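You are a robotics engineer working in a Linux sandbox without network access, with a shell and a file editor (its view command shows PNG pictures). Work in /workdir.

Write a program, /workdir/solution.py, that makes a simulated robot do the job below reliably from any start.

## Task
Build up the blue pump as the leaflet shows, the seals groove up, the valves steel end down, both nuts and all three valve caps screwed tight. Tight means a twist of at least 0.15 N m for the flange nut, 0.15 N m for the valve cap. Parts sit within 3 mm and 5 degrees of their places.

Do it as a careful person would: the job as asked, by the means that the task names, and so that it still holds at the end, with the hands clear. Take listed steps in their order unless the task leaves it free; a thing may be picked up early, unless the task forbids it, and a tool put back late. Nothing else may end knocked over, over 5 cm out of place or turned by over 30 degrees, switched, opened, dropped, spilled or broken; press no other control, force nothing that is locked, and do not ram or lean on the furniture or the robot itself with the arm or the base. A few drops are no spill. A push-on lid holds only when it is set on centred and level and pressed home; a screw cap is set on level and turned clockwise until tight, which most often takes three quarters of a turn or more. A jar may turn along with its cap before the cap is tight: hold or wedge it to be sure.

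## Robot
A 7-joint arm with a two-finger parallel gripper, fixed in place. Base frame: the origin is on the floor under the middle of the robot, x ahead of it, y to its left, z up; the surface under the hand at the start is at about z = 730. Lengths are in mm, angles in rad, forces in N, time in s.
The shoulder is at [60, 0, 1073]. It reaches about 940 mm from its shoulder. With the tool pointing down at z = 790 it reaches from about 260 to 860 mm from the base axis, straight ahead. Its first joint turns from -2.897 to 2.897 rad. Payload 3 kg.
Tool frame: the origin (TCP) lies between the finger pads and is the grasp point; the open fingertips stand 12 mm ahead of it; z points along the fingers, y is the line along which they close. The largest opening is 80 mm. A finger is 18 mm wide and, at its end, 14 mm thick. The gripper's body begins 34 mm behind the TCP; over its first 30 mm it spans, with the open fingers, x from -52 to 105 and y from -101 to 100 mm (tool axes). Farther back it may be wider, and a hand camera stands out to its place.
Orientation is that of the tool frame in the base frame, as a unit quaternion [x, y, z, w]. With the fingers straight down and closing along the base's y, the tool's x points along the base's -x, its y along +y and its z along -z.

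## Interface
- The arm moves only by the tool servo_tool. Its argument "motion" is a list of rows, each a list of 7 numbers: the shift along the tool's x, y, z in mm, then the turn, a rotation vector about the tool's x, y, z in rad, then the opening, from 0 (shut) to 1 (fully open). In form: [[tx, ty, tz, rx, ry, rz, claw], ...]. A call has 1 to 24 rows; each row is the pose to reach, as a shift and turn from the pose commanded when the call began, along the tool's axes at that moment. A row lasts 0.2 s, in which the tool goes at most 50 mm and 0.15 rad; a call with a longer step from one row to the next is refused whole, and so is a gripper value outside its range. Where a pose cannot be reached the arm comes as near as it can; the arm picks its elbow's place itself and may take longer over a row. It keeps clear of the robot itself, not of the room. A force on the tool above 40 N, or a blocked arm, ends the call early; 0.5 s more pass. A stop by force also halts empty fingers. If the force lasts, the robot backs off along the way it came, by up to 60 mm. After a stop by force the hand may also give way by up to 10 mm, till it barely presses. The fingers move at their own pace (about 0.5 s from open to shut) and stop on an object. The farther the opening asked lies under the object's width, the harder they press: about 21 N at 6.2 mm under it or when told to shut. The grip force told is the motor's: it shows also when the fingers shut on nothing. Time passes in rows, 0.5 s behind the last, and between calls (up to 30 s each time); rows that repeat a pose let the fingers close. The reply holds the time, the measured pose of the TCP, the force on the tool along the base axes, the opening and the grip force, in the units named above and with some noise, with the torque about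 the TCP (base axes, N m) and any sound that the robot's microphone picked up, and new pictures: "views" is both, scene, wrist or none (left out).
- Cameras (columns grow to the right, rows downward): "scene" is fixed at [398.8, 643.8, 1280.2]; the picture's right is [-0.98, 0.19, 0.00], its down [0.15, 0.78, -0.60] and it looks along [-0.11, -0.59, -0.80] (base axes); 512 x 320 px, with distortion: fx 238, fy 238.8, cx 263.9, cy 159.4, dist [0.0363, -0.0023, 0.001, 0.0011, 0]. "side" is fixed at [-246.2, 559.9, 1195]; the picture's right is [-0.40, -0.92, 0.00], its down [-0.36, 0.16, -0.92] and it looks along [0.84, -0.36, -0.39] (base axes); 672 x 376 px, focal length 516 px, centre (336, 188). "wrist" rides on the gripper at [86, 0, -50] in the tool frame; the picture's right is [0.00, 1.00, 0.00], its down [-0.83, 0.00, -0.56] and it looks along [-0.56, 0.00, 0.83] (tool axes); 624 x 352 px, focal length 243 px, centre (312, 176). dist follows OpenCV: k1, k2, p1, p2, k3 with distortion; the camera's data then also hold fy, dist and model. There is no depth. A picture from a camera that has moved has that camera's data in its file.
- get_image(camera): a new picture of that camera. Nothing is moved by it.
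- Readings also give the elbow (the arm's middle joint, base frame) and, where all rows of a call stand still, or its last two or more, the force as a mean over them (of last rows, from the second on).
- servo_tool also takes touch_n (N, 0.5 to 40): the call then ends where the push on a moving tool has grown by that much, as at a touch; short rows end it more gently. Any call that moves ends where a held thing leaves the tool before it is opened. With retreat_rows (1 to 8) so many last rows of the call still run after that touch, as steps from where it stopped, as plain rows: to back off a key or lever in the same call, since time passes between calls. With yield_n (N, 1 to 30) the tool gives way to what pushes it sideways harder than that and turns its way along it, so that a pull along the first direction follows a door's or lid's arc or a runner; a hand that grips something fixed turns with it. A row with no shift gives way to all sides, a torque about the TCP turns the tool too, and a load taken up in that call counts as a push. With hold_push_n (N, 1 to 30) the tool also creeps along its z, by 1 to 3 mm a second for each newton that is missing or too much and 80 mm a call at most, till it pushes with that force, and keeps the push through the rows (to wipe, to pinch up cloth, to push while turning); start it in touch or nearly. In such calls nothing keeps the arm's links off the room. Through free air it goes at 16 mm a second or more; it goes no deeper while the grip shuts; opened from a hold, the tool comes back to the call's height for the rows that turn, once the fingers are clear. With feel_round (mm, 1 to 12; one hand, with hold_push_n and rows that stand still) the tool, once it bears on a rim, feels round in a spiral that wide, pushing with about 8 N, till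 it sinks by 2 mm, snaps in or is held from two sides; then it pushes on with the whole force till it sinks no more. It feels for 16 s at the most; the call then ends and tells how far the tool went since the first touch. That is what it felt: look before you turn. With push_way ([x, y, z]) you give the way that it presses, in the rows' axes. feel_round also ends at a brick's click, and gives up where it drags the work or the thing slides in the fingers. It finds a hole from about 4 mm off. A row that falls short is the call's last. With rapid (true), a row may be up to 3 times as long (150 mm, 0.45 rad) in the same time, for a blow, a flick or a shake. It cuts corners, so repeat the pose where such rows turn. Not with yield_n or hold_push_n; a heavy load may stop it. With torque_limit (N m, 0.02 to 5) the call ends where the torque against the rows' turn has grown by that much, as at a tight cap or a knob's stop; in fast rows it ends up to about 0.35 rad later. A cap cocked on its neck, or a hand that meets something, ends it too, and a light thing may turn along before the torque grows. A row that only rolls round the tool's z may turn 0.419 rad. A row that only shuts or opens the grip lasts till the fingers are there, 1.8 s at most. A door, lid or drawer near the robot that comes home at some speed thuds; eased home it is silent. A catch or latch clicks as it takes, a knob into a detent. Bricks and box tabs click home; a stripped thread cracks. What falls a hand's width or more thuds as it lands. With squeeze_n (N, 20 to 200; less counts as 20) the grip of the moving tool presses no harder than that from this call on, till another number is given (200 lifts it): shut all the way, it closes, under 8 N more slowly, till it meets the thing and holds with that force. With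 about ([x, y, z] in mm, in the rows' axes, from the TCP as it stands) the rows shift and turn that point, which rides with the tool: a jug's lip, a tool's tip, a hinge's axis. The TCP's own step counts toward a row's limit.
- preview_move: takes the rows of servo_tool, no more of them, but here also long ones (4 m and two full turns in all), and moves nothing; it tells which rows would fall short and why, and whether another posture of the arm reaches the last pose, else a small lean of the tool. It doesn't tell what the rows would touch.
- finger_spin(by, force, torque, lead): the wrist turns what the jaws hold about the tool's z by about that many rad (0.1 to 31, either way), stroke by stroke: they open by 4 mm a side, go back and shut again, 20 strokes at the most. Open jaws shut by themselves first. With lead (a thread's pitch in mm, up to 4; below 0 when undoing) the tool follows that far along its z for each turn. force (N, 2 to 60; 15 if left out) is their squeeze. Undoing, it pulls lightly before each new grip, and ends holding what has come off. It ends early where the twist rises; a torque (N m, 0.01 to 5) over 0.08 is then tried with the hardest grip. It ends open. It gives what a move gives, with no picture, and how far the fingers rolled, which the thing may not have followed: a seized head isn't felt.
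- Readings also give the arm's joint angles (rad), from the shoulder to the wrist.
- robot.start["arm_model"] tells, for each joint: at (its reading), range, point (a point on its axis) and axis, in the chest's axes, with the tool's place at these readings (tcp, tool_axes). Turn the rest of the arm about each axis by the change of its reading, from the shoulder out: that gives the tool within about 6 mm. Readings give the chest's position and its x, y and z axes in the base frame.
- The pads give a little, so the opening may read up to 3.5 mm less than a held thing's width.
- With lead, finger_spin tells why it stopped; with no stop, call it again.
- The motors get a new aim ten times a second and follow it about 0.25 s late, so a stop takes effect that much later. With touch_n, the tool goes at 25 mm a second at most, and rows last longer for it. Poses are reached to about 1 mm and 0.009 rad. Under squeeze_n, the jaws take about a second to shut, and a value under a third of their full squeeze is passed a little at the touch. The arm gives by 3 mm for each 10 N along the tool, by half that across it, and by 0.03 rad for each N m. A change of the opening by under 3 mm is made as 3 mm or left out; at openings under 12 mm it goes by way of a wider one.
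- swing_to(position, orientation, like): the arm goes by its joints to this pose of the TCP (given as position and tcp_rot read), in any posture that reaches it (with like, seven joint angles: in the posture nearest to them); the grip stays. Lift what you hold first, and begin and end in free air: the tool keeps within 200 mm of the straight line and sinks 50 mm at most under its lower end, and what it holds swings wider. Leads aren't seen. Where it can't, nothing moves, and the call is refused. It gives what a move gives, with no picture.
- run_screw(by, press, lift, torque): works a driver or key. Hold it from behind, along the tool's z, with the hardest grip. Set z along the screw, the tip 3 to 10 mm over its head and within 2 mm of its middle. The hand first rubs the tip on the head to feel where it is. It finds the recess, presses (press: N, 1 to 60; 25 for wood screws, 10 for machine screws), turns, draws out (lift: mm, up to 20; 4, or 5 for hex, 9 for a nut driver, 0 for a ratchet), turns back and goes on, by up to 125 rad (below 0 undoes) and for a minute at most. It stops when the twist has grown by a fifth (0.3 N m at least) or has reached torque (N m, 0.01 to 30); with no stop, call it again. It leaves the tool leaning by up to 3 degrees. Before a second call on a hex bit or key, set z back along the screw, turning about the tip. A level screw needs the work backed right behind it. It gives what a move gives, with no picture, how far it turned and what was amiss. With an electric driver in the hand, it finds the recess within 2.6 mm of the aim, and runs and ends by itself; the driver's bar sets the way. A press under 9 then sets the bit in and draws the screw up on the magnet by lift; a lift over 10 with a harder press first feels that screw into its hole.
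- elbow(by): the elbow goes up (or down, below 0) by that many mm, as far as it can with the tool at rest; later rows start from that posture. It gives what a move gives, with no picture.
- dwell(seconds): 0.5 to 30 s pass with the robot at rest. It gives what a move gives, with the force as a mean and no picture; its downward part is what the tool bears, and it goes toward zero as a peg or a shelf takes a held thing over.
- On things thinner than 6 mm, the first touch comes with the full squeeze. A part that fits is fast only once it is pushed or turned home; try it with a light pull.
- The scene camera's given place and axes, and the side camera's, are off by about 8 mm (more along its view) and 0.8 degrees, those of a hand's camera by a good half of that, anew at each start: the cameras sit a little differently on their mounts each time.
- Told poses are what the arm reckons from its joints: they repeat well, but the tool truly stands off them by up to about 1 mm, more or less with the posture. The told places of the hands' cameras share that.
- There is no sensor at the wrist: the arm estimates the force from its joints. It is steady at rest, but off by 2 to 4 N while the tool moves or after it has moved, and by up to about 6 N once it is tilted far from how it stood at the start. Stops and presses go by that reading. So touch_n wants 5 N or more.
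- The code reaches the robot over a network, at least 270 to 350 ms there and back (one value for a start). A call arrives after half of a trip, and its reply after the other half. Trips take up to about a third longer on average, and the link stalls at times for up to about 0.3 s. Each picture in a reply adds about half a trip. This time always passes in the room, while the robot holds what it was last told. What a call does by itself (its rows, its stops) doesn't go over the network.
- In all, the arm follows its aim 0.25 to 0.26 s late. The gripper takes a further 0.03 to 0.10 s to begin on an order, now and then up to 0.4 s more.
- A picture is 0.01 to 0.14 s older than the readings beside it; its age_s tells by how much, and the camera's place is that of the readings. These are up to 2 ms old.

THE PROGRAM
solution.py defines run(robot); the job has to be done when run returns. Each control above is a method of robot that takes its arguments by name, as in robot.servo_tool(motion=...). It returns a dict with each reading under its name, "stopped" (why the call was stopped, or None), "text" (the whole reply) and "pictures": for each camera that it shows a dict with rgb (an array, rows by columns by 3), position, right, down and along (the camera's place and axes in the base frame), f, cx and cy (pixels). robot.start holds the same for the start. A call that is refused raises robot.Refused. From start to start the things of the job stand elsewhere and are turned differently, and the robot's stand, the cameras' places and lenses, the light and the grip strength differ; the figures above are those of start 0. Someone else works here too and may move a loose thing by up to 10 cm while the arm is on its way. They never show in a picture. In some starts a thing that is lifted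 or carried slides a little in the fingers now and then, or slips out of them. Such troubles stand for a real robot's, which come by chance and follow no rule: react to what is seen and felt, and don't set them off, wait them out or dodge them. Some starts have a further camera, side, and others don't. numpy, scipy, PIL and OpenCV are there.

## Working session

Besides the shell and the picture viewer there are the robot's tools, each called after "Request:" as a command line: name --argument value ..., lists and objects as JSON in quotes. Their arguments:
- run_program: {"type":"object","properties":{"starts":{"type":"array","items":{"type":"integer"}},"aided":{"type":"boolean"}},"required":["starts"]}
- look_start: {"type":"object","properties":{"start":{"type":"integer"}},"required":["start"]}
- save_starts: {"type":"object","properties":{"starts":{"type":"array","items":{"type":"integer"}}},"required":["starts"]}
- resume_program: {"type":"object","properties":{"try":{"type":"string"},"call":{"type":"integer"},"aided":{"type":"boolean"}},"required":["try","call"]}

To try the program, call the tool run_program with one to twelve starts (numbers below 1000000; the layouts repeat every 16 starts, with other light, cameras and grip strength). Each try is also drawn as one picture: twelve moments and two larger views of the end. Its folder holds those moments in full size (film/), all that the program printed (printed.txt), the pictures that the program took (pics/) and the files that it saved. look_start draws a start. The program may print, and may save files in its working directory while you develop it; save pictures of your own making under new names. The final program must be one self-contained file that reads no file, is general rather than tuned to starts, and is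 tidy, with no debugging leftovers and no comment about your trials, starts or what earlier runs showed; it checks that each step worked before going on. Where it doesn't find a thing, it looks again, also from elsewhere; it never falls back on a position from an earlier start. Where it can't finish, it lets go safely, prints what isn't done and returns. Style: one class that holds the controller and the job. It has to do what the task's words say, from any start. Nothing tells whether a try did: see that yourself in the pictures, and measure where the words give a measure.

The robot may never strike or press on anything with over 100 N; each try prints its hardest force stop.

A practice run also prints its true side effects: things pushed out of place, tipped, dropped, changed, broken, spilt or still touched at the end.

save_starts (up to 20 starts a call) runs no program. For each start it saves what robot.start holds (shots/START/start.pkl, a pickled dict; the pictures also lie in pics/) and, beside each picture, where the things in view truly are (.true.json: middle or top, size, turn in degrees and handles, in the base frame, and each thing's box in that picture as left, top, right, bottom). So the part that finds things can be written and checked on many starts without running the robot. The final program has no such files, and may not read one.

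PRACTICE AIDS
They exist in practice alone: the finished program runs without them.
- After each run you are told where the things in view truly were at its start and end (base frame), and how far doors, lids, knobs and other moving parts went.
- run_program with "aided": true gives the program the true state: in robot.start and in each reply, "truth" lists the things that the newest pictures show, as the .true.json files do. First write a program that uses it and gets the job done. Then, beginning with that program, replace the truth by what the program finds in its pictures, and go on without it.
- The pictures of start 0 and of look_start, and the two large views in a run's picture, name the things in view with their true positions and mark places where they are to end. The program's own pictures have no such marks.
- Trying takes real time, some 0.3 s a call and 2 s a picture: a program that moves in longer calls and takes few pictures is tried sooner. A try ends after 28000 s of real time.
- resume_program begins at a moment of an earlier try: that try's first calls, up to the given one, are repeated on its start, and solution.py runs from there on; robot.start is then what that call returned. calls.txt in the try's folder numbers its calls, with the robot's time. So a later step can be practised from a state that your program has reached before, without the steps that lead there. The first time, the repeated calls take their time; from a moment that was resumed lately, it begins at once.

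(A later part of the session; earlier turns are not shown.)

```bash
cd /workdir && cat src/d_see.py src/e_plan.py
```

```text
    # ---------------------------------------------------------------- bench

    @staticmethod
    def tones(view):
        """Lightness, greenness and warmth of each pixel."""
        red, green, blue = cv2.split(np.log(cv2.GaussianBlur(view.rgb.astype(np.float32), (0, 0), 0.7) + 6))
        return cv2.merge([(red + green + blue) / 3, green - (red + blue) / 2, red - blue])

    def learn_mat(self, views):
        """Takes the mat's colour from round the pump."""
        grid = self.grid(self.pump, 150, 220, 4.0)
        tones = np.concatenate([self.flatten(view, self.tones(view), grid, BENCH)
                                [self.flatten(view, view.clear, grid, BENCH) > 0] for view in views])
        self.mat = np.median(tones[tones[:, 1] > 0.06], 0)

    def contrast(self, view):
        """Gives the view `tone`, the colour against that of the mat near by, and `solid`: 1 where it is no mat."""
        if hasattr(view, 'solid'):
            return
        tones = self.tones(view)
        greenish = (abs(tones[..., 1] - self.mat[1] - 0.02) < 0.08) & (abs(tones[..., 2] - self.mat[2]) < 0.16)
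        weight = greenish = cv2.erode(greenish.astype(np.float32), disc(1)) * view.clear
        mat = tones.copy()
        mat[..., 1:] = self.mat[1:]
        for sigma in (16, 9):
            mat = (blur(tones * weight[..., None], sigma) + 0.02 * mat) / (blur(weight, sigma)[..., None] + 0.02)
            unlike = np.linalg.norm((tones - mat) / np.float32([0.33, 0.065, 0.15]), axis=2)
            weight = greenish * cv2.erode((unlike < 1).astype(np.float32), disc(1))
        view.tone, view.solid = tones - mat, ramp(unlike, 0.8, 1.5).astype(np.float32)

    def built_solids(self):
        """The pump as far as it is built."""
        on_top = head_solids(PLATE - BENCH) + [box(14, 105, HEAD_TOP - BENCH, STUD_TOP - BENCH)]
        return pump_solids() + (on_top if self.head_on else [])

    def cover(self, view, solids, place, yaw):
        """Takes what these bodies hide out of the view's `open` area."""
        for solid in solids:
            pixels = self.project(view, at_height(place, BENCH) + solid @ turn(yaw * UP).T)
            hull = cv2.convexHull(np.round(np.clip(pixels, -9000, 9000)).astype(np.int32))
            cv2.fillConvexPoly(view.open, hull, 0)
            cv2.polylines(view.open, [hull], True, 0, 4)

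    def merged(self, views, image, grid, z):
        """The mean of `image(view)` over the views that see a cell, and the count of these views."""
        total, count = 0, 0
        for view in views:
            seen = self.flatten(view, view.open, grid, z)
            total, count = total + seen * self.flatten(view, image(view), grid, z), count + seen
        return total / np.maximum(count, 0.5), count

    def learn_tape(self, views):
        """Finds the yellow lines on the mat."""
        yellow, _ = self.merged(views, lambda view: np.float32(view.tone[..., 2] > 0.4), self.bench, BENCH)
        lines = cv2.morphologyEx(np.uint8(yellow > 0.6), cv2.MORPH_CLOSE, np.ones((25, 1)))
        lines = cv2.morphologyEx(lines, cv2.MORPH_OPEN, np.ones((130, 1)))
        self.tape = cv2.dilate(lines, np.ones((81, 3))).astype(np.float32)

    def uncover(self, view):
        """Gives the view `open`: 1 where it can tell whether something lies on the bench."""
        self.contrast(view)
        view.open = view.clear.astype(np.float32)
        self.cover(view, self.built_solids(), self.pump, self.back)

    def hide_tape(self, view):
        tape = cv2.warpPerspective(self.tape, self.homography(view, self.bench, BENCH), view.open.shape[::-1])
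        view.open[(tape > 0.1) & (view.tone[..., 2] > 0.05) & (view.tone[..., 0] > -0.1)] = 0

    def placements(self, image, pattern):
        """Poses on the bench at which a pattern matches this map, the best first."""
        x, y = np.meshgrid(*[np.arange(-120, 121, self.bench.cell)] * 2, indexing='ij')
        guesses = []
        for turned in np.radians(np.arange(-90, 90, 4)):
            across, along = x * math.cos(turned) + y * math.sin(turned), y * math.cos(turned) - x * math.sin(turned)
            merit = cv2.filter2D(image, -1, np.float32(pattern(across, along)))
            cell = np.unravel_index(merit.argmax(), merit.shape)
            guesses.append((merit[cell], [*self.place_of(self.bench, *cell)[:2], BENCH, 0, 0, self.back + turned]))
        DBG('head merits', [round(float(g[0]), 2) for g in sorted(guesses, reverse=True)[:8]])
        return [np.array(pose) for _, pose in sorted(guesses, reverse=True)[:8]]

    def find_head(self, views):
        """The head, if these views show it standing or lying on the bench."""
        pale, _ = self.merged(views, lambda view: np.clip(view.tone[..., 0], -0.5, 0.6) * view.solid
                              - ramp(view.tone[..., 2], 0.25, 0.5), self.bench, BENCH + HEAD_HEIGHT)
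        for guess in self.placements(pale, upright_pattern):
            pose, share = self.fit(views, head_edges, guess, [5, 5, 0, 0, 0, 0.06], (4, 3, 2))
            DBG('head', pose, share)
            if share > 0.55:
                return SimpleNamespace(kind=HEAD, place=pose[:3], yaw=pose[5])
        solid, _ = self.merged(views, lambda view: 2 * view.solid - 1, self.bench, BENCH + 28)
        for guess in self.placements(solid, lying_pattern):
            fits = [self.fit(views, lying_edges, guess + [0, 0, 0, 0, 0, flip], [5, 5, 0, 0, 0, 0.06], (6, 4, 3, 2))
                    for flip in (0, math.pi)]
            pose, share = max(fits, key=lambda fit: fit[1])
            DBG('head lying', guess, pose, [round(float(fit[1]), 2) for fit in fits])
            if share > 0.42:
                return SimpleNamespace(kind=LYING_HEAD, place=pose[:3], yaw=pose[5])
        return None

    def blobs(self, views, grid):
        """Places where all views agree that something small stands on the mat."""
        solid, count = self.merged(views, lambda view: view.solid, grid, BENCH + 3)
        known = np.float32(count > 0.5)
        solid = ramp(solid, 0.55, 0.9) * known
        reach = np.hypot(*np.meshgrid(*[np.arange(-12, 13) * grid.cell] * 2))
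        merit = 0
        for radius in (7.5, 10, 13, 16):
            inner, outer = [cv2.filter2D(solid, -1, np.float32(zone / zone.sum()))
                            / np.maximum(cv2.filter2D(known, -1, np.float32(zone / zone.sum())), 0.4)
                            for zone in (reach < radius, abs(reach - radius - 4.5) < 2.5)]
            merit = np.maximum(merit, inner - 1.2 * outer)
        peaks = (merit > 0.45) & (merit == cv2.dilate(merit, disc(16 / grid.cell)))
        return [self.place_of(grid, *cell) + BENCH * UP for cell in np.argwhere(peaks)]

    def outline_match(self, views, place, kind):
        """How many square mm of blob an upright part of this kind explains, and where it stands best."""
        grid, play = self.grid(place, 64, 64, 1.0), 6
        rings = np.vstack([arc(place + z * UP, radius + 0.8, 20)[:, :3] for radius, z in kind.rings])
        gain = 0
        for view in views:
            eye = self.camera(view)[0]
            shadow = eye + (rings - eye) * ((eye[2] - BENCH) / (eye[2] - rings[:, 2:]))
            corners = np.stack(self.cell_of(grid, shadow)[::-1], 1) - play
            outline = np.zeros(np.array(grid.shape) - 2 * play, np.uint8)
            cv2.fillConvexPoly(outline, cv2.convexHull(np.int32(corners * 16)), 255, cv2.LINE_8, 4)
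            signed = self.flatten(view, (2 * view.solid - 1) * view.open, grid, BENCH)
            gain = gain + cv2.matchTemplate(signed, np.float32(outline) / 255, cv2.TM_CCORR) / len(views)
        row, column = np.unravel_index(gain.argmax(), gain.shape)
        return gain[row, column], place + (row - play) * grid.down + (column - play) * grid.right

    def sample(self, view, image, points):
        pixels = self.project(view, points).astype(np.float32)
        return cv2.remap(image, pixels[None], None, cv2.INTER_LINEAR)[0]

    def top_tone(self, views, place, kind, radius):
        ring = arc(place + kind.height * UP, radius, 16)[:, :3]
        return np.median([self.sample(view, view.tone, ring).mean(0) for view in views], 0)

    def witnesses(self, views, place):
        """The views that show this place best."""
        ring = np.vstack([arc(place + z * UP, 10, 8)[:, :3] for z in (0, 16)])
        rated = [(np.mean(self.sample(view, view.open, ring)), math.dist(view.eye, place), view) for view in views]
        rated = [(seen - distance / 1000, view) for seen, distance, view in rated
                 if seen > 0.45 and math.dist(view.eye[:2], place[:2]) < 1.5 * (view.eye[2] - BENCH)]
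        return [view for _, view in sorted(rated, key=lambda pair: -pair[0])[:8]]

    def edge_strength(self, view, points, tangents):
        """From 0 to 1: how sharply the picture changes across these bits of edge."""
        if not hasattr(view, 'slopes'):
            logs = np.log(cv2.GaussianBlur(view.rgb.astype(np.float32), (0, 0), 0.7) + 8)
            view.slopes = [cv2.Sobel(logs, -1, dx, 1 - dx, scale=0.125) for dx in (1, 0)]
        pixels = self.project(view, points)
        way = self.project(view, points + 0.1 * tangents) - pixels
        way /= np.linalg.norm(way, axis=-1, keepdims=True) + 1e-9
        gx, gy, clear = [cv2.remap(image, pixels.astype(np.float32), None, cv2.INTER_LINEAR)
                         for image in (*view.slopes, view.clear)]
        across = np.linalg.norm(gx * way[..., 1:] - gy * way[..., :1], axis=-1)
        along = np.linalg.norm(gx * way[..., :1] + gy * way[..., 1:], axis=-1)
        slope = np.maximum(across - along, 0)
        return clear * slope / (slope + 0.08), clear

    def pin(self, views, kind, place, play, yaw=None):
        """The exact place of an upright small part that stands within `play` of `place`, its yaw, and how well
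        its edges match."""
        steps = np.arange(-play, play + 0.1, 0.5)
        shifts = np.array([(x, y, 0) for x in steps for y in steps])
        best = -1,
        for yaw in np.arange(6) * math.pi / 18 if kind.flats else [0.0]:
            axes, total, count = turn(yaw * UP), 0, 1e-6
            for view in views:
                edges = part_edges(kind, (view.eye - place) @ axes)
                strength, clear = self.edge_strength(view, place + shifts[:, None] + edges[:, :3] @ axes.T,
                                                     edges[:, 3:] @ axes.T)
                total, count = total + strength.sum(1), count + np.maximum(clear.sum(1), len(edges) / 2)
            merit = total / count
            if merit.max() > best[0]:
                best = merit.max(), [*(place + shifts[merit.argmax()]), 0, 0, yaw]
        pose, share = self.fit(views, lambda eye: part_edges(kind, eye), best[1],
                               [1, 1, 0, 0, 0, 0.1 * bool(kind.flats)], (1.5, 1.5))
        return pose[:3], pose[5], best[0], share

    def identify(self, views, place):
        """What stands at this place, going by its outline, its edges and its colours."""
        thing = SimpleNamespace(kind=UNKNOWN, place=place, yaw=0.0, score=1.42)
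        views = self.witnesses(views, place)
        matches = [(*self.outline_match(views, place, kind), kind)
                   for kind in (DOWEL, RETAINER, SEAL, NUT, VALVE, CAP, JET)] if views else []
        most = max([gain for gain, _, _ in matches] + [100])
        for gain, spot, kind in matches:
            if gain < 0.75 * most:
                continue
            spot, yaw, _, share = self.pin(views[:4], kind, spot, 3) if kind is not JET else (spot, 0, 0, 0.55)
            rim = self.top_tone(views, spot, kind, (kind.rings[-1][0] + kind.bore) / 2)
            looks = np.array([rim[0], rim[2], self.top_tone(views, spot, kind, 2)[0]])
            score = gain / most + share - 2 * abs(looks - np.clip(looks, *kind.looks.T)).sum()
            if score > thing.score:
                thing = SimpleNamespace(kind=kind, place=spot, yaw=yaw, score=score)
        return thing

    @staticmethod
    def side_shadows(big, across, along):
        """The wedges beside the leaflet that it hides from the camera but does not fill."""
        front = across[(big * (across[:, None] > 100)).argmax(0)]
        middle = abs(along) < 100
        slope, offset = np.polyfit(along[middle], front[middle], 1)
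        behind = across[:, None] - slope * along - offset
        off_the_edge = along[abs(front - slope * along - offset) > 5]
        ends = off_the_edge[off_the_edge < 0].max(initial=-999), off_the_edge[off_the_edge > 0].min(initial=999)
        if not 300 < ends[1] - ends[0] < 600:
            return np.zeros(big.shape, bool)
        aside = np.maximum(ends[0] - along - slope * behind, along + slope * behind - ends[1])
        return (aside > 2) & (aside < np.minimum(behind + 8, 70)) & (across[:, None] < 290)

    def map_bench(self, views):
        """Maps the big things round the work: a wall, leaflets that lean back, and low things at the side."""
        solid, count = self.merged(views, lambda view: view.solid, self.bench, BENCH + 3)
        across, along = [(np.arange(size) - size // 2) * self.bench.cell for size in self.bench.shape]
        taken = np.uint8(np.where(count > 0.5, solid > 0.8, across[:, None] > 150))
        big = taken * cv2.dilate(cv2.morphologyEx(taken, cv2.MORPH_OPEN, disc(10)), disc(4))
        heights, upright = np.float32(100 * big), big * ~self.side_shadows(big, across, along)
        rising = 0
        for row in np.flatnonzero(across > 100):
            heights[row] = rising = upright[row] * (rising + 1.9 * self.bench.cell)
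        off_the_bench = (across < 0) & (big[:, abs(along) < 200].mean(1) > 0.8)
        heights[across < across[off_the_bench].max(initial=-999) + 14] = 0
        heights[:, big[abs(across + 50) < 150].mean(0) > 0.95] = 1000
        self.fixed, self.bare = heights, 1 - big

    def missing(self, kind):
        return sum(step.kind is kind for step, _ in self.to_do)

    def read_bench(self, views):
        """Lists the loose things that these views show and maps the rest."""
        for view in views:
            self.uncover(view)
        if self.tape is None:
            self.learn_tape(views)
        head = None if self.head_on else self.find_head(views)
        for view in views:
            self.hide_tape(view)
            if head:
                self.cover(view, solids_of(head.kind), head.place, head.yaw)
        self.map_bench(views)
        things = sorted((self.identify(views, place) for place in self.blobs(views, self.bench)),
                        key=lambda thing: -thing.score)
        for step in STEPS:
            for surplus in [thing for thing in things if thing.kind is step.kind][self.missing(step.kind):]:
                surplus.kind = UNKNOWN
        self.things = things + [head] * bool(head)
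        DBG(THINGS(self))

    # ------------------------------------------------------------- planning

    def height_map(self, without=()):
        """How tall everything on the bench is."""
        bodies = [(solid, self.pump, self.back) for solid in self.built_solids()]
        for thing in self.things:
            if not any(thing is other for other in without):
                bodies += [(solid, thing.place, thing.yaw) for solid in solids_of(thing.kind)]
        heights = np.zeros_like(self.fixed)
        for solid, place, yaw in sorted(bodies, key=lambda body: body[0][:, 2].max()):
            cells = np.stack(self.cell_of(self.bench, place + solid @ turn(yaw * UP).T)[::-1], 1)
            cv2.fillConvexPoly(heights, cv2.convexHull(np.int32(np.round(cells))), solid[:, 2].max())
        return np.maximum(heights, self.fixed)

    def grown(self, heights, margin):
        wider = cv2.dilate(heights, disc(margin / self.bench.cell))
        return wider + (wider > 0) * min(0.7 * margin, 6)

    def clears(self, heights, position, axes, points):
        points = np.vstack([position + points @ axes.T, wrist_points(position, axes)])
        cells = np.clip(np.round(self.cell_of(self.bench, points)).astype(int).T, 0, np.array(heights.shape) - 1)
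        return np.all(points[:, 2] - BENCH > heights[tuple(cells.T)])

    def choose(self, poses, opening, without=()):
        """The best of these poses, each given as position, yaw, lean and cost. None if all of them hit something."""
        heights, points = self.height_map(without), hand_points(opening)
        rooms = [(worth, self.grown(heights, margin))
                 for margin, worth in ((2, 0), (4, 6), (6, 8.5), (8, 10), (12, 11.5), (18, 12))]
        best = None
        for position, yaw, lean, cost in sorted(poses, key=lambda pose: pose[3]):
            if best and 12 - cost < best.merit:
                break
            axes, twist = tool_axes(yaw, lean), abs(self.unwrap(yaw, position) - bearing(position) - 0.79)
            strain = max(0, stretch(position, axes) - 703)
            if twist > 2.62 or strain > 10:
                continue
            cost += 8 * sum(math.dist(position, grip.position) < 12 and abs(wrap(yaw - grip.yaw)) < 0.3
                            and math.dist(lean, grip.lean) < 0.15 for grip in self.failed)
            for worth, room in rooms:
                if not self.clears(room, position, axes, points):
                    break
                merit = worth - cost - 0.5 * twist - 4 * max(0, twist - 2) - 0.7 * strain
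                if best is None or merit > best.merit:
                    best = SimpleNamespace(position=position, yaw=yaw, lean=lean, opening=opening, merit=merit,
                                           worth=worth)
        return best

    def plan_grip(self, thing, without=()):
        """How to take a thing: with the hand upright if there is room and reach for that, else leaning."""
        kind = thing.kind
        opening = kind.grip_width + 13
        if kind.big:
            return self.choose([(thing.place + (kind.grip_height + higher) * UP, thing.yaw + side,
                                 np.array([roll, 0, 0]), 0.4 * higher + 25 * abs(roll) + 2 * math.ceil(abs(roll) / 0.2))
                                for side in (-math.pi / 2, math.pi / 2) for higher in ((0, 3, 6) if kind is HEAD else [0])
                                for roll in (0, -0.09, 0.09, -0.17, 0.17, -0.26, 0.26)], opening, [thing, *without])
        opening += 3 * bool(kind.flats)
        points, poses = hand_points(opening), []
        for roll in 0.08 * np.arange(-3, 4):
            for pitch in 0.1 * np.arange(-4, 8):
                lean = np.array([roll, pitch, 0])
                lowest = max(kind.grip_height, 1.5 - (points @ tool_axes(0, lean)[2]).min())
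                for height in (lowest, lowest + 3):
                    overlap = kind.height - height + FINGERTIP * math.cos(pitch) - abs(roll) * kind.grip_width / 2
                    cost = 4 * lean.any() + 6 * abs(pitch) + 25 * abs(roll) + (height - lowest) + max(0, 5 - overlap)
                    if overlap > 2.5:
                        poses += [(thing.place + height * UP, thing.yaw + turned, lean,
                                   cost + 2 * abs(wrap(6 * turned)) * bool(kind.flats))
                                  for turned in np.radians(np.arange(0, 360, 5))]
        return self.choose(poses, opening, [thing, *without])

    def hindered(self, thing):
        """How many of the parts that are due before this thing could not be taken with it on the bench."""
        due = [step.kind for step, _ in self.to_do]
        due = due[:next((k for k, kind in enumerate(due) if kind is thing.kind), 0)]
        parts = [part for part in self.things if any(part.kind is kind for kind in due)
                 and math.dist(part.place, thing.place) < thing.kind.radius + (190 if thing.kind.big else 110)]
        self.things.append(thing)
        grips = [(self.plan_grip(part), part.kind is due[0]) for part in parts]
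        self.things.pop()
        return sum(1 + 2 * urgent for grip, urgent in grips if not (grip and grip.worth))

    def free_spot(self, held):
        """Where to stand the held thing so that the upright hand can take it: the hand's pose, and the thing there."""
        free = np.uint8(self.height_map() == 0) & self.bare
        room = np.minimum(cv2.distanceTransform(free, cv2.DIST_L2, 5) * self.bench.cell, 70)
        if held.kind.big:
            room = cv2.erode(room, np.ones((1, round(170 / self.bench.cell))))
        across, along = np.meshgrid(*[(np.arange(size) - size // 2) * self.bench.cell for size in self.bench.shape],
                                    indexing='ij')
        merit = np.where((abs(across + 60) < 145) & (abs(along) < 230) & (room > held.kind.radius + 4),
                         room + 20 - 0.03 * np.hypot(across + 100, along), 0)
        yaws = (-math.pi / 2, math.pi / 2) if held.kind.big else np.radians(np.arange(0, 360, 10))
        spots = []
        while merit.max() > 0 and len(spots) < 14 and all(flaws for flaws, _, _ in spots):
            cell = np.unravel_index(merit.argmax(), merit.shape)
            merit[np.hypot(across - across[cell], along - along[cell]) < 30] = 0
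            place = at_height(self.place_of(self.bench, *cell), BENCH)
            pose = self.choose([(place + held.height * UP, self.back + yaw, held.grip.lean, 0) for yaw in yaws],
                               held.grip.opening)
            if pose:
                thing = SimpleNamespace(kind=held.kind, place=place, yaw=pose.yaw + held.turned)
                grip = self.plan_grip(thing)
                if grip:
                    spots.append((self.hindered(thing) + 2 * grip.lean.any() + (min(pose.worth, grip.worth) < 6),
                                  pose, thing))
        if not spots:
            raise RuntimeError(f'there is no room to put the {held.kind.name} down')
        DBG('spots', [int(s[0]) for s in spots])
        return min(spots, key=lambda spot: spot[0])[1:]

    def tipping_pose(self, held):
        """A pose of the hand, leaning away from the robot or sideways, in which the head that it holds lying stands
        on the rim of its foot. None if there is no room."""
        free = cv2.erode(np.uint8(self.height_map() == 0) & self.bare, disc(3))
        footprint = np.array([(x, y, 0) for x in range(-45, 46, 10) for y in range(-105, 106, 10)])
        lean = np.array([math.copysign(TIPPING, math.sin(held.turned)), 0, 0])
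        from_rim = turn([0, -TIPPING, 0]) @ [HEAD_HEIGHT / 2, 0, held.height - 2]
        poses = []
        for across in range(-200, -40, 8):
            for along in range(-200, 201, 16):
                rim = self.on_bench(across, along, BENCH)
                for top in self.back + np.radians(np.arange(60, 301, 15)):
                    cells = np.round(self.cell_of(self.bench, rim + footprint @ turn(top * UP).T)).astype(int)
                    if math.cos(top - bearing(rim)) < 0.3 and free[tuple(cells)].all():
                        poses.append((rim + turn(top * UP) @ from_rim, top - held.turned, lean,
                                      0.01 * math.hypot(across + 130, along)))
        return self.choose(poses, HEAD_HEIGHT + 4)

    def next_pick(self, kind):
        """The part of this kind that is easiest to take, or a thing that has to make room for one; and its grip."""
        parts = [thing for thing in self.things if thing.kind.name == kind.name]
        plans = [(grip.merit, part, grip) for part in parts for grip in [self.plan_grip(part)] if grip]
        if not any(grip.worth for _, _, grip in plans):
            for part in parts:
                for other in self.things:
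                    if other is not part and other.kind.grip_width and math.dist(other.place, part.place) < 170:
                        after, grip = self.plan_grip(part, [other]), self.plan_grip(other)
                        if after and grip:
                            plans.append((min(after.merit, grip.merit) - 3, other, grip))
        return max(plans, key=lambda plan: plan[0], default=(0, None, None))[1:]
```

```bash
cd /workdir && cat src/c_cam.py src/dev.py mk.sh mkdev.py o.sh; ls runs x
```

```text
    # -------------------------------------------------------------- cameras

    def snap(self):
        """A picture from the hand camera, taken at rest."""
        picture = self.robot.get_image(camera='wrist')['pictures']['wrist']
        left, _, right = np.linalg.svd(np.stack([picture[k] for k in ('right', 'down', 'along')], 1))
        view = SimpleNamespace(
            rgb=np.asarray(picture['rgb']), eye=np.array(picture['position'], float), axes=left @ right,
            f=picture['f'], centre=np.array([picture['cx'], picture['cy']]) - 0.5)
        view.clear = self.finger_mask(view)
        return view

    def camera(self, view, mount=None):
        """The camera's true place and its 3 x 4 projection matrix."""
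        mount = self.mount if mount is None else mount
        eye = view.eye + view.axes @ mount[:3]
        f = view.f * (1 + mount[6])
        lens = np.array([[f, 0, view.centre[0]], [0, f, view.centre[1]], [0, 0, 1]])
        matrix = lens @ (view.axes @ turn(mount[3:6])).T
        return eye, np.hstack([matrix, -matrix @ eye[:, None]])

    def project(self, view, points, mount=None):
        matrix = self.camera(view, mount)[1]
        image = points @ matrix[:, :3].T + matrix[:, 3]
        return image[..., :2] / np.maximum(image[..., 2:], 1.0)

    def finger_mask(self, view):
        """1 where the fingers do not cover the picture."""
        mask = np.ones(view.rgb.shape[:2], np.uint8)
        slack = 1.5 if self.mount.any() else 8.0
        for side in (-1, 1):
            corners = [(x, side * (self.width / 2 + y), z)
                       for x in (-10 - slack, 10 + slack)
                       for y, z in ((-slack, 12 + slack), (15 + slack, 12 + slack), (28 + slack, -18),
                                    (-slack, -40), (30 + slack, -40))]
            pixels = self.project(view, self.position + np.array(corners) @ self.axes.T)
            cv2.fillConvexPoly(mask, cv2.convexHull(np.round(pixels).astype(np.int32)), 0)
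        return mask

    def grid(self, centre, half_across, half_along, cell, back=None):
        """A level grid round `centre`: rows run toward the bench's back, columns to its left."""
        back = heading(self.back if back is None else back)
        left = np.cross(UP, back)
        rows, columns = round(half_across / cell), round(half_along / cell)
        return SimpleNamespace(origin=at_height(centre, 0) - cell * (rows * back + columns * left), cell=cell,
                               down=cell * back, right=cell * left, shape=(2 * rows + 1, 2 * columns + 1))

    @staticmethod
    def place_of(grid, row, column):
        return grid.origin + row * grid.down + column * grid.right

    @staticmethod
    def cell_of(grid, points):
        offset = (points - grid.origin) / grid.cell ** 2
        return offset @ grid.down, offset @ grid.right

    def homography(self, view, grid, z):
        plane = np.vstack([np.stack([grid.right, grid.down, grid.origin + z * UP], 1), [0, 0, 1]])
        return self.camera(view)[1] @ plane

    def flatten(self, view, image, grid, z):
        """Lays an image of this view onto the grid at height z."""
        return cv2.warpPerspective(image, self.homography(view, grid, z), grid.shape[::-1],
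                                   flags=cv2.INTER_LINEAR | cv2.WARP_INVERSE_MAP)

    @staticmethod
    def nearest_edges(view, pixels, normals, reach):
        """How far along its normal each pixel has to go to lie on an edge, and whether there is one."""
        if not hasattr(view, 'smooth'):
            view.smooth = cv2.GaussianBlur(view.rgb.astype(np.float32), (0, 0), 0.6)
        steps = np.arange(-reach - 1, reach + 1.01, 0.25)
        profile = 0
        for aside in (-1, 0, 1):
            spots = (pixels + aside * normals[:, ::-1] * [1, -1])[:, None] + normals[:, None] * steps[:, None]
            spots = spots.astype(np.float32)
            profile = profile + cv2.remap(view.smooth, spots[..., 0], spots[..., 1], cv2.INTER_CUBIC) / 3
        slope = np.linalg.norm(profile[:, 4:] - profile[:, :-4], axis=2)
        before, here, after, steps = slope[:, :-2], slope[:, 1:-1], slope[:, 2:], steps[3:-3]
        merit = np.where((here >= after) & (here > before), np.sqrt(here) * np.exp(-2 * (steps / reach) ** 2), 0)
        best = np.arange(len(pixels)), merit.argmax(1)
        fine = (before[best] - after[best]) / (2 * (before[best] - 2 * here[best] + after[best]) - 1e-9)
        found = (merit[best] > 0) & (here[best] > 1.5 + 0.04 * profile.mean((1, 2)))
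        return steps[best[1]] + 0.25 * np.clip(fine, -1, 1), found

    def fit(self, views, edges, pose, slack, reaches, mount_slack=None):
        """Moves a model till its edges lie on those in the views.

        `edges(eye)` gives the model's edges in its own frame. `pose` is x, y, z, tip about x and y, and yaw;
        `slack` tells how far each may be off (0 holds it). With `mount_slack` the camera is calibrated too.
        Returns the pose and the share of the edge points in sight that were matched.
        """
        start = np.concatenate([pose, self.mount])
        slack = np.concatenate([slack, np.zeros(7) if mount_slack is None else mount_slack])
        free = np.flatnonzero(slack)
        values, share = start.copy(), 0.0

        def axes_of(v):
            return turn([v[3], v[4], 0]) @ turn(v[5] * UP)

        def pixels_of(v, view, points):
            return self.project(view, v[:3] + points @ axes_of(v).T, v[6:])

        for reach in reaches:
            matches, in_sight = [], 0
            for view in views:
                model = edges((self.camera(view, values[6:])[0] - values[:3]) @ axes_of(values))
                pixels = pixels_of(values, view, model[:, :3])
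                inside = np.all((pixels > 4) & (pixels < np.array(view.clear.shape[::-1]) - 5), 1)
                inside[inside] = view.clear[tuple(np.round(pixels[inside]).astype(int).T[::-1])] > 0
                if not inside.any():
                    continue
                model, pixels = model[inside], pixels[inside]
                tangents = pixels_of(values, view, model[:, :3] + 0.1 * model[:, 3:]) - pixels
                normals = tangents[:, ::-1] * [1, -1] / np.linalg.norm(tangents, axis=1, keepdims=True)
                offsets, found = self.nearest_edges(view, pixels, normals, reach)
                matches.append((view, model[found, :3], (pixels + normals * offsets[:, None])[found], normals[found]))
                in_sight += len(model)

            def misfit(v):
                return np.concatenate([((pixels_of(v, view, points) - goal) * normal).sum(1)
                                       for view, points, goal, normal in matches])

            if sum(len(match[1]) for match in matches) < 8:
                return start[:6], 0.0
            error = misfit(values)
            slopes = np.stack([(misfit(values + 1e-3 * slack[k] * np.eye(13)[k]) - error) / 1e-3 for k in free], 1)
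            drift = (values - start)[free] / slack[free]
            change = np.zeros(len(free))
            for _ in range(12):
                weight = 1 / (1 + ((error + slopes @ change) / (0.2 * reach)) ** 2) ** 2
                change = np.linalg.solve(slopes.T @ (slopes * weight[:, None]) + np.eye(len(free)),
                                         -slopes.T @ (weight * error) - drift)
            values[free] += change * slack[free]
            share = np.sum(abs(error + slopes @ change) < 0.8) / in_sight
        self.mount = values[6:]
        return values[:6], share

    # ----------------------------------------------------------------- pump

    def pump_guesses(self):
        """Places in the scene camera's picture with something blue amid green, the likeliest first."""
        picture = self.robot.get_image(camera='scene')['pictures']['scene']
        cell = 4.0
        x, y = np.meshgrid(np.arange(-100, 950, cell), np.arange(-850, 850, cell), indexing='ij')
        points = np.stack([x, y, np.full_like(x, BENCH + 25)], -1).reshape(-1, 3) - picture['position']
        points = points @ np.stack([picture[k] for k in ('right', 'down', 'along')], 1)
        points[:, 2] = np.maximum(points[:, 2], 0.4 * np.linalg.norm(points[:, :2], axis=1))
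        lens = np.array([[picture['f'], 0, picture['cx']], [0, picture.get('fy', picture['f']), picture['cy']],
                         [0, 0, 1]], float)
        pixels = cv2.projectPoints(points, LEVEL, LEVEL, lens, np.array(picture.get('dist', [0.0] * 5), float))[0]
        flat = cv2.remap(np.asarray(picture['rgb']), pixels.reshape(*x.shape, 2).astype(np.float32), None,
                         cv2.INTER_LINEAR)
        red, green, blue = cv2.split(np.log(cv2.GaussianBlur(flat.astype(np.float32), (0, 0), 0.7) + 6))
        bluish = ramp(blue - red, 0.15, 0.45) * ramp(blue - green, 0.03, 0.18)
        greenish = ((green - red > 0.05) & (green - blue > 0.05)).astype(np.float32)
        merit = cv2.GaussianBlur(bluish, (0, 0), 45 / cell) * cv2.GaussianBlur(greenish, (0, 0), 70 / cell) ** 2
        merit[abs(np.hypot(x - SHOULDER[0], y) - 540) > 220] = 0
        guesses = []
        for _ in range(5):
            best = np.unravel_index(merit.argmax(), merit.shape)
            guesses.append(np.array([x[best], y[best], BENCH]))
            merit[np.hypot(x - x[best], y - y[best]) < 170] = -1
        return guesses

    def spot_pump(self, view, near):
        """The pose of the best match for a pale plate between two blue flanks."""
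        grid = self.grid(near, 260, 260, 2.5, back=0.0)
        flat = self.flatten(view, view.rgb, grid, PLATE - 4).astype(np.float32)
        red, green, blue = cv2.split(np.log(cv2.GaussianBlur(flat, (0, 0), 0.7) + 6))
        light, bluish = (red + green + blue) / 3, ramp(blue - red, 0, 0.4)
        greenish = ramp(green - (red + blue) / 2, 0, 0.2)
        x, y = np.meshgrid(*[np.arange(-130, 131, grid.cell)] * 2, indexing='ij')
        best = (-np.inf,)
        for yaw in np.radians(np.arange(-90, 90, 3)):
            across, along = abs(x * math.cos(yaw) + y * math.sin(yaw)), abs(y * math.cos(yaw) - x * math.sin(yaw))
            top, sides, ends = [(zone / zone.sum()).astype(np.float32) for zone in (
                (across < 23) & (along < 106), (abs(across - 31) < 5) & (along < 75),
                (across < 23) & (abs(along - 117) < 8))]
            merit = (cv2.filter2D(np.minimum(light, 5.0), -1, top - 0.7 * sides - 0.3 * ends)
                     + cv2.filter2D(bluish, -1, 1.5 * sides - top) - cv2.filter2D(greenish, -1, top + 0.5 * sides))
            cell = np.unravel_index(merit.argmax(), merit.shape)
            if merit[cell] > best[0]:
                best = merit[cell], np.array([*self.place_of(grid, *cell)[:2], BENCH, 0, 0, yaw])
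        return best[1]

    def on_bench(self, across, along, z):
        """A point given from the pump's middle: toward the bench's back, and to its left."""
        return at_height(self.pump + across * heading(self.back) + along * heading(self.back + math.pi / 2), z)

    def set_pump(self, pose):
        self.pump = pose[:3]
        self.back = wrap(pose[5] if heading(pose[5]) @ self.pump > 0 else pose[5] + math.pi)

    def look_from(self, position, yaw, pitch=0.0):
        twist = np.clip(self.unwrap(yaw, position) - bearing(position), -1.8, 2.85)
        self.go(position, bearing(position) + twist, pitched(pitch))
        return self.snap()

    def calibrate(self, views, pose):
        """Fits the pump's pose and the camera's mount, taking the views in one by one. Starts over from
        other guesses of the mount till the edges match."""
        chance = np.random.default_rng(0)
        best = 0.0, pose, self.mount
        for attempt in range(15):
            self.mount = 0.6 * min(attempt, 1) * MOUNT_SLACK * chance.normal(size=7)
            fitted = pose
            for count in range(1, len(views) + 1):
                fitted, share = self.fit(views[:count], pump_edges, fitted, [15, 15, 0, 0, 0, 0.05], (9, 6, 4, 3),
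                                         MOUNT_SLACK)
            if share > best[0]:
                best = share, fitted, self.mount
            if attempt >= 2 and best[0] > 0.7:
                break
        share, pose, self.mount = best
        DBG('calib', attempt, pose, share, self.mount)
        if share < 0.55:
            raise RuntimeError('the hand camera could not be calibrated on the pump')
        return pose

    def find_pump(self):
        """Finds the pump and, on its edges, calibrates the hand camera."""
        self.opening = 0.0
        for guess in self.pump_guesses():
            yaw = bearing(guess)
            self.mount = np.zeros(7)
            view = self.look_from(at_height(guess - 70 * heading(yaw), 1050), yaw, 0.3)
            pose, _ = self.fit([view], pump_edges, self.spot_pump(view, guess), [20, 20, 20, 0, 0, 0.1], (5, 3))
            pose, share = self.fit([view], pump_edges, pose, [9, 9, 9, 0.02, 0.02, 0.05], (3, 2))
            DBG('guess', guess, pose, share)
            if share > 0.5:
                break
        else:
            raise RuntimeError('the pump was not found')
        pose[2:5] = BENCH, 0, 0
        self.set_pump(pose)
        views = [view]
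        for turned, across, z, pitch in ((0, -40, 960, 0.4), (-0.9, 0, 930, 0.1), (0.9, 0, 930, 0.1),
                                         (1.57, 0, 940, 0.4), (2.4, 0, 930, 0.1), (3.14, 10, 940, 0.3)):
            views.append(self.look_from(self.on_bench(across, 0, z), self.back + turned, pitch))
        pose = self.calibrate(views, pose)
        self.set_pump(pose)
        self.opening = 70.0
        for turned, along, z in ((3.14, 0, 885), (1.57, 50, 885), (1.57, 50, 848), (1.57, 0, 885), (0, 0, 885),
                                 (-1.57, 0, 885), (-1.57, -50, 848), (-1.57, -50, 885)):
            views.append(self.look_from(self.on_bench(0, along, z), self.back + turned))
        pose, share = self.fit(views[1:], pump_edges, pose, [5, 5, 0, 0, 0, 0.02], (4, 3, 2, 2, 2), MOUNT_SLACK)
        self.set_pump(pose)
        DBG('calib', pose, share, self.mount)
        return views



# ---- development logging ----
import pickle as _pk, time as _tm
np.set_printoptions(precision=2,suppress=True,linewidth=200)
_out=[]
_NM={'dowel':'hollow dowel','retainer':'seal retainer','seal':'cup seal','nut':'flange nut','valve':'cage valve','cap':'valve cap','head':'alloy pump head'}
def DBG(*x):
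    s=' '.join(str(np.round(v,2)) if isinstance(v,(float,np.floating)) else str(v) for v in x)
    if s: _out.append(s)
def _true(kind,near):
    T=_L.truth or []
    T=[t for t in (T['things'] if isinstance(T,dict) else T) if t['name']==_NM[kind.name]]
    return min(T,key=lambda t:np.linalg.norm(np.array(t['centre'])-near),default=None)
def TR(kind,near):
    t=_true(kind,near)
    return t and f"true {t['centre']} yaw {t['yaw']} tilt {t['tilt']} z {t['foot_top_z']}"
def INHAND(job,tag,site=None):
    if not _L.aided: return f'  inhand {tag} w {job.width} f {job.squeeze}'
    v=job.snap(); t=_true(job.held.kind,job.position); s=''
    if t: s=f"tool {(np.array(t['centre'])-job.position)@job.axes} tilt {t['tilt']} yaw {t['yaw']}"
    if site is not None:
        if job.head_on: pose,share=job.fit([v],head_edges,[*job.pump[:2],PLATE,0,0,job.back],[3,3,0,0,0,.01],(4,3,2,2))
        else: pose,share=job.fit([v],pump_edges,[*job.pump,0,0,job.back],[3,3,0,0,0,.01],(4,3,2,2))
        s+=f" refit {(pose[:3]-job.pump)[:2]} {np.degrees(pose[5]-job.back):.2f} {share:.2f}"
    return f'  inhand {tag} #{len(_L.calls)-1} w {job.width} f {job.squeeze} {s}'
def THINGS(job):
    s='things '+' '.join(f'{t.kind.name[:3]}({t.place[0]:.0f},{t.place[1]:.0f})'+(f'{t.score:.1f}' if getattr(t,'score',2)<1.6 else '') for t in job.things)
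    return s
def FITTED(job,kind,along):
    if not _L.aided: return ''
    job.snap(); site=job.on_bench(0,along,820)
    return f'FITTED {kind.name} {along} site {site[:2]} {TR(kind,site)} t {_L.calls[-2][2].get("time_s")}'
class _Log:
    def __init__(s,robot):
        s._r=robot; s.start=robot.start; s.Refused=robot.Refused; s.calls=[('start',{},robot.start)]
        s.truth=robot.start.get('truth'); s.aided=s.truth is not None; s.odd=set()
    def __getattr__(s,name):
        f=getattr(s._r,name)
        def g(**kw):
            try: r=f(**kw)
            except s.Refused as e:
                s.calls.append((name,kw,{'refused':str(e)})); DBG('REFUSED',name,e); raise
            s.calls.append((name,kw,s._strip(r)))
            if name=='get_image':
                s.truth=r.get('truth'); T=s.truth or []
                for t in (T['things'] if isinstance(T,dict) else T):
                    k=(t['name'],*t['centre'],t['tilt'])
                    if t['tilt']>12 and k not in s.odd: s.odd.add(k); DBG('  !! tilted',len(s.calls)-1,k)
            st=r.get('stopped') or ''
            if 'limit' in st or 'left the' in st or 'block' in st: DBG('  !!',len(s.calls)-1,r['position'],r['gripper_width'],st[:70])
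            if 'out of reach' in r.get('text',''): DBG('  !! reach',len(s.calls)-1,r['position'],r['joint angles'])
            for l in r.get('text','').split('\n'):
                if l.startswith('sound') or 'heard' in l: DBG('  !! sound',len(s.calls)-1,l[:100])
            return r
        return g
    def _strip(s,r):
        r=dict(r)
        if r.get('pictures'): r['pictures']={c:{k:v for k,v in p.items() if k!='rgb'} for c,p in r['pictures'].items()}
        return r
    def save(s):
        s.calls[0]=('start',{},s._strip(s.start))
        _pk.dump(s.calls,open('log.pkl','wb')); open('out.txt','w').write('\n'.join(_out)+'\n')
_run=run
def run(robot):
    global _L
    _L=_Log(robot); _out.clear(); t=_tm.time()
    try: _run(_L)
    finally: DBG('wall',_tm.time()-t,'cpu',_tm.process_time()); _L.save()
cd /workdir && cat src/a_head.py src/b_arm.py src/c_cam.py src/d_see.py src/e_plan.py src/f_job.py src/dev.py > solution.py && python3 -m py_compile solution.py
"""mkdev.py run call devfile : solution.py that restores the job's state at that call and runs DEV(job)"""
from rs import *
import base64, zlib
run,call,dev=sys.argv[1:4]
d=state('runs/'+run,int(call))
def plain(x):
    if isinstance(x,np.ndarray): return ('nd',x.dtype.str,x.shape,x.tobytes())
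    if isinstance(x,types.SimpleNamespace): return ('ns',plain(vars(x)))
    if isinstance(x,dict): return {k:plain(v) for k,v in x.items()}
    if isinstance(x,(list,tuple)): return type(x)(plain(v) for v in x)
    return x.item() if isinstance(x,np.generic) else x
blob=base64.b64encode(zlib.compress(pickle.dumps(plain(d),2))).decode()
import inspect
src=''.join(open('src/'+f).read() for f in ALL+['dev.py'])+f'''
import base64, zlib, types, sys
def _un(x):
    if isinstance(x,tuple) and x and isinstance(x[0],str) and x[0]=='nd': return np.frombuffer(x[3],x[1]).reshape(x[2]).copy()
    if isinstance(x,tuple) and x and isinstance(x[0],str) and x[0]=='ns': return SimpleNamespace(**_un(x[1]))
    if isinstance(x,dict): return {{k:_un(v) for k,v in x.items()}}
    if isinstance(x,(list,tuple)): return type(x)(_un(v) for v in x)
    return x
{inspect.getsource(restore)}
def SETUP(job):
    restore(SimpleNamespace(**globals()),job,_un(_pk.loads(zlib.decompress(base64.b64decode("{blob}")))))
def SHOW(job,name,tag=''):
    job.snap(); T=_L.truth or []
    DBG(tag,len(_L.calls)-1,job.position,'w',job.width,job.squeeze,[(t['centre'],t['yaw'],t['tilt']) for t in (T['things'] if isinstance(T,dict) else T) if name in t['name']])
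def _run(robot):
    job=PumpBuilder(robot); SETUP(job); DEV(job)
'''+open(dev).read()
open('solution.py','w').write(src); compile(src,'s','exec'); print(len(src))
# o.sh run [from [to]] : compact log
grep -v -e '^   travel' -e '^head' -e '^guess' -e '^calib' -e '^   lower' -e '^spots' runs/$1/out.txt | grep -v ' 2[56]\.[0-9] stopped.*left the tool' | sed 's/stopped in row/r/; s/the force on the tool[a-z ]*/F /; s/ est .*//; s/\.0\([],]\)/\1/g; s/  */ /g' | cut -c1-${W:-150} | sed -n "${2:-1},${3:-\$}p"
runs:
002_start7
003_start7
005_start0
005_start1
005_start2
005_start3
005_start4
005_start5
005_start6
005_start8
006_start1
007_start1
008_start1
009_start1
010_start1
011_start1
012_start1
013_start1
014_start1
015_start1
016_start1
017_start1
018_start1
019_start1
020_start1
021_start14
021_start9
022_start0
022_start1
022_start2
022_start3
022_start4
022_start5
022_start6
022_start7
023_start10
023_start11
023_start12
023_start13
023_start14
023_start15
023_start3
023_start4
023_start8
023_start9
024_start1
025_start10
025_start13
025_start14
025_start2
025_start4
025_start9
026_start25
026_start28
026_start29
026_start31
027_start31
028_start31
029_start31
030_start31
031_start25
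032_start31
033_start31
034_start31
035_start31
036_start31
037_start31
038_start31
039_start31
040_start31

x:
a.py
```

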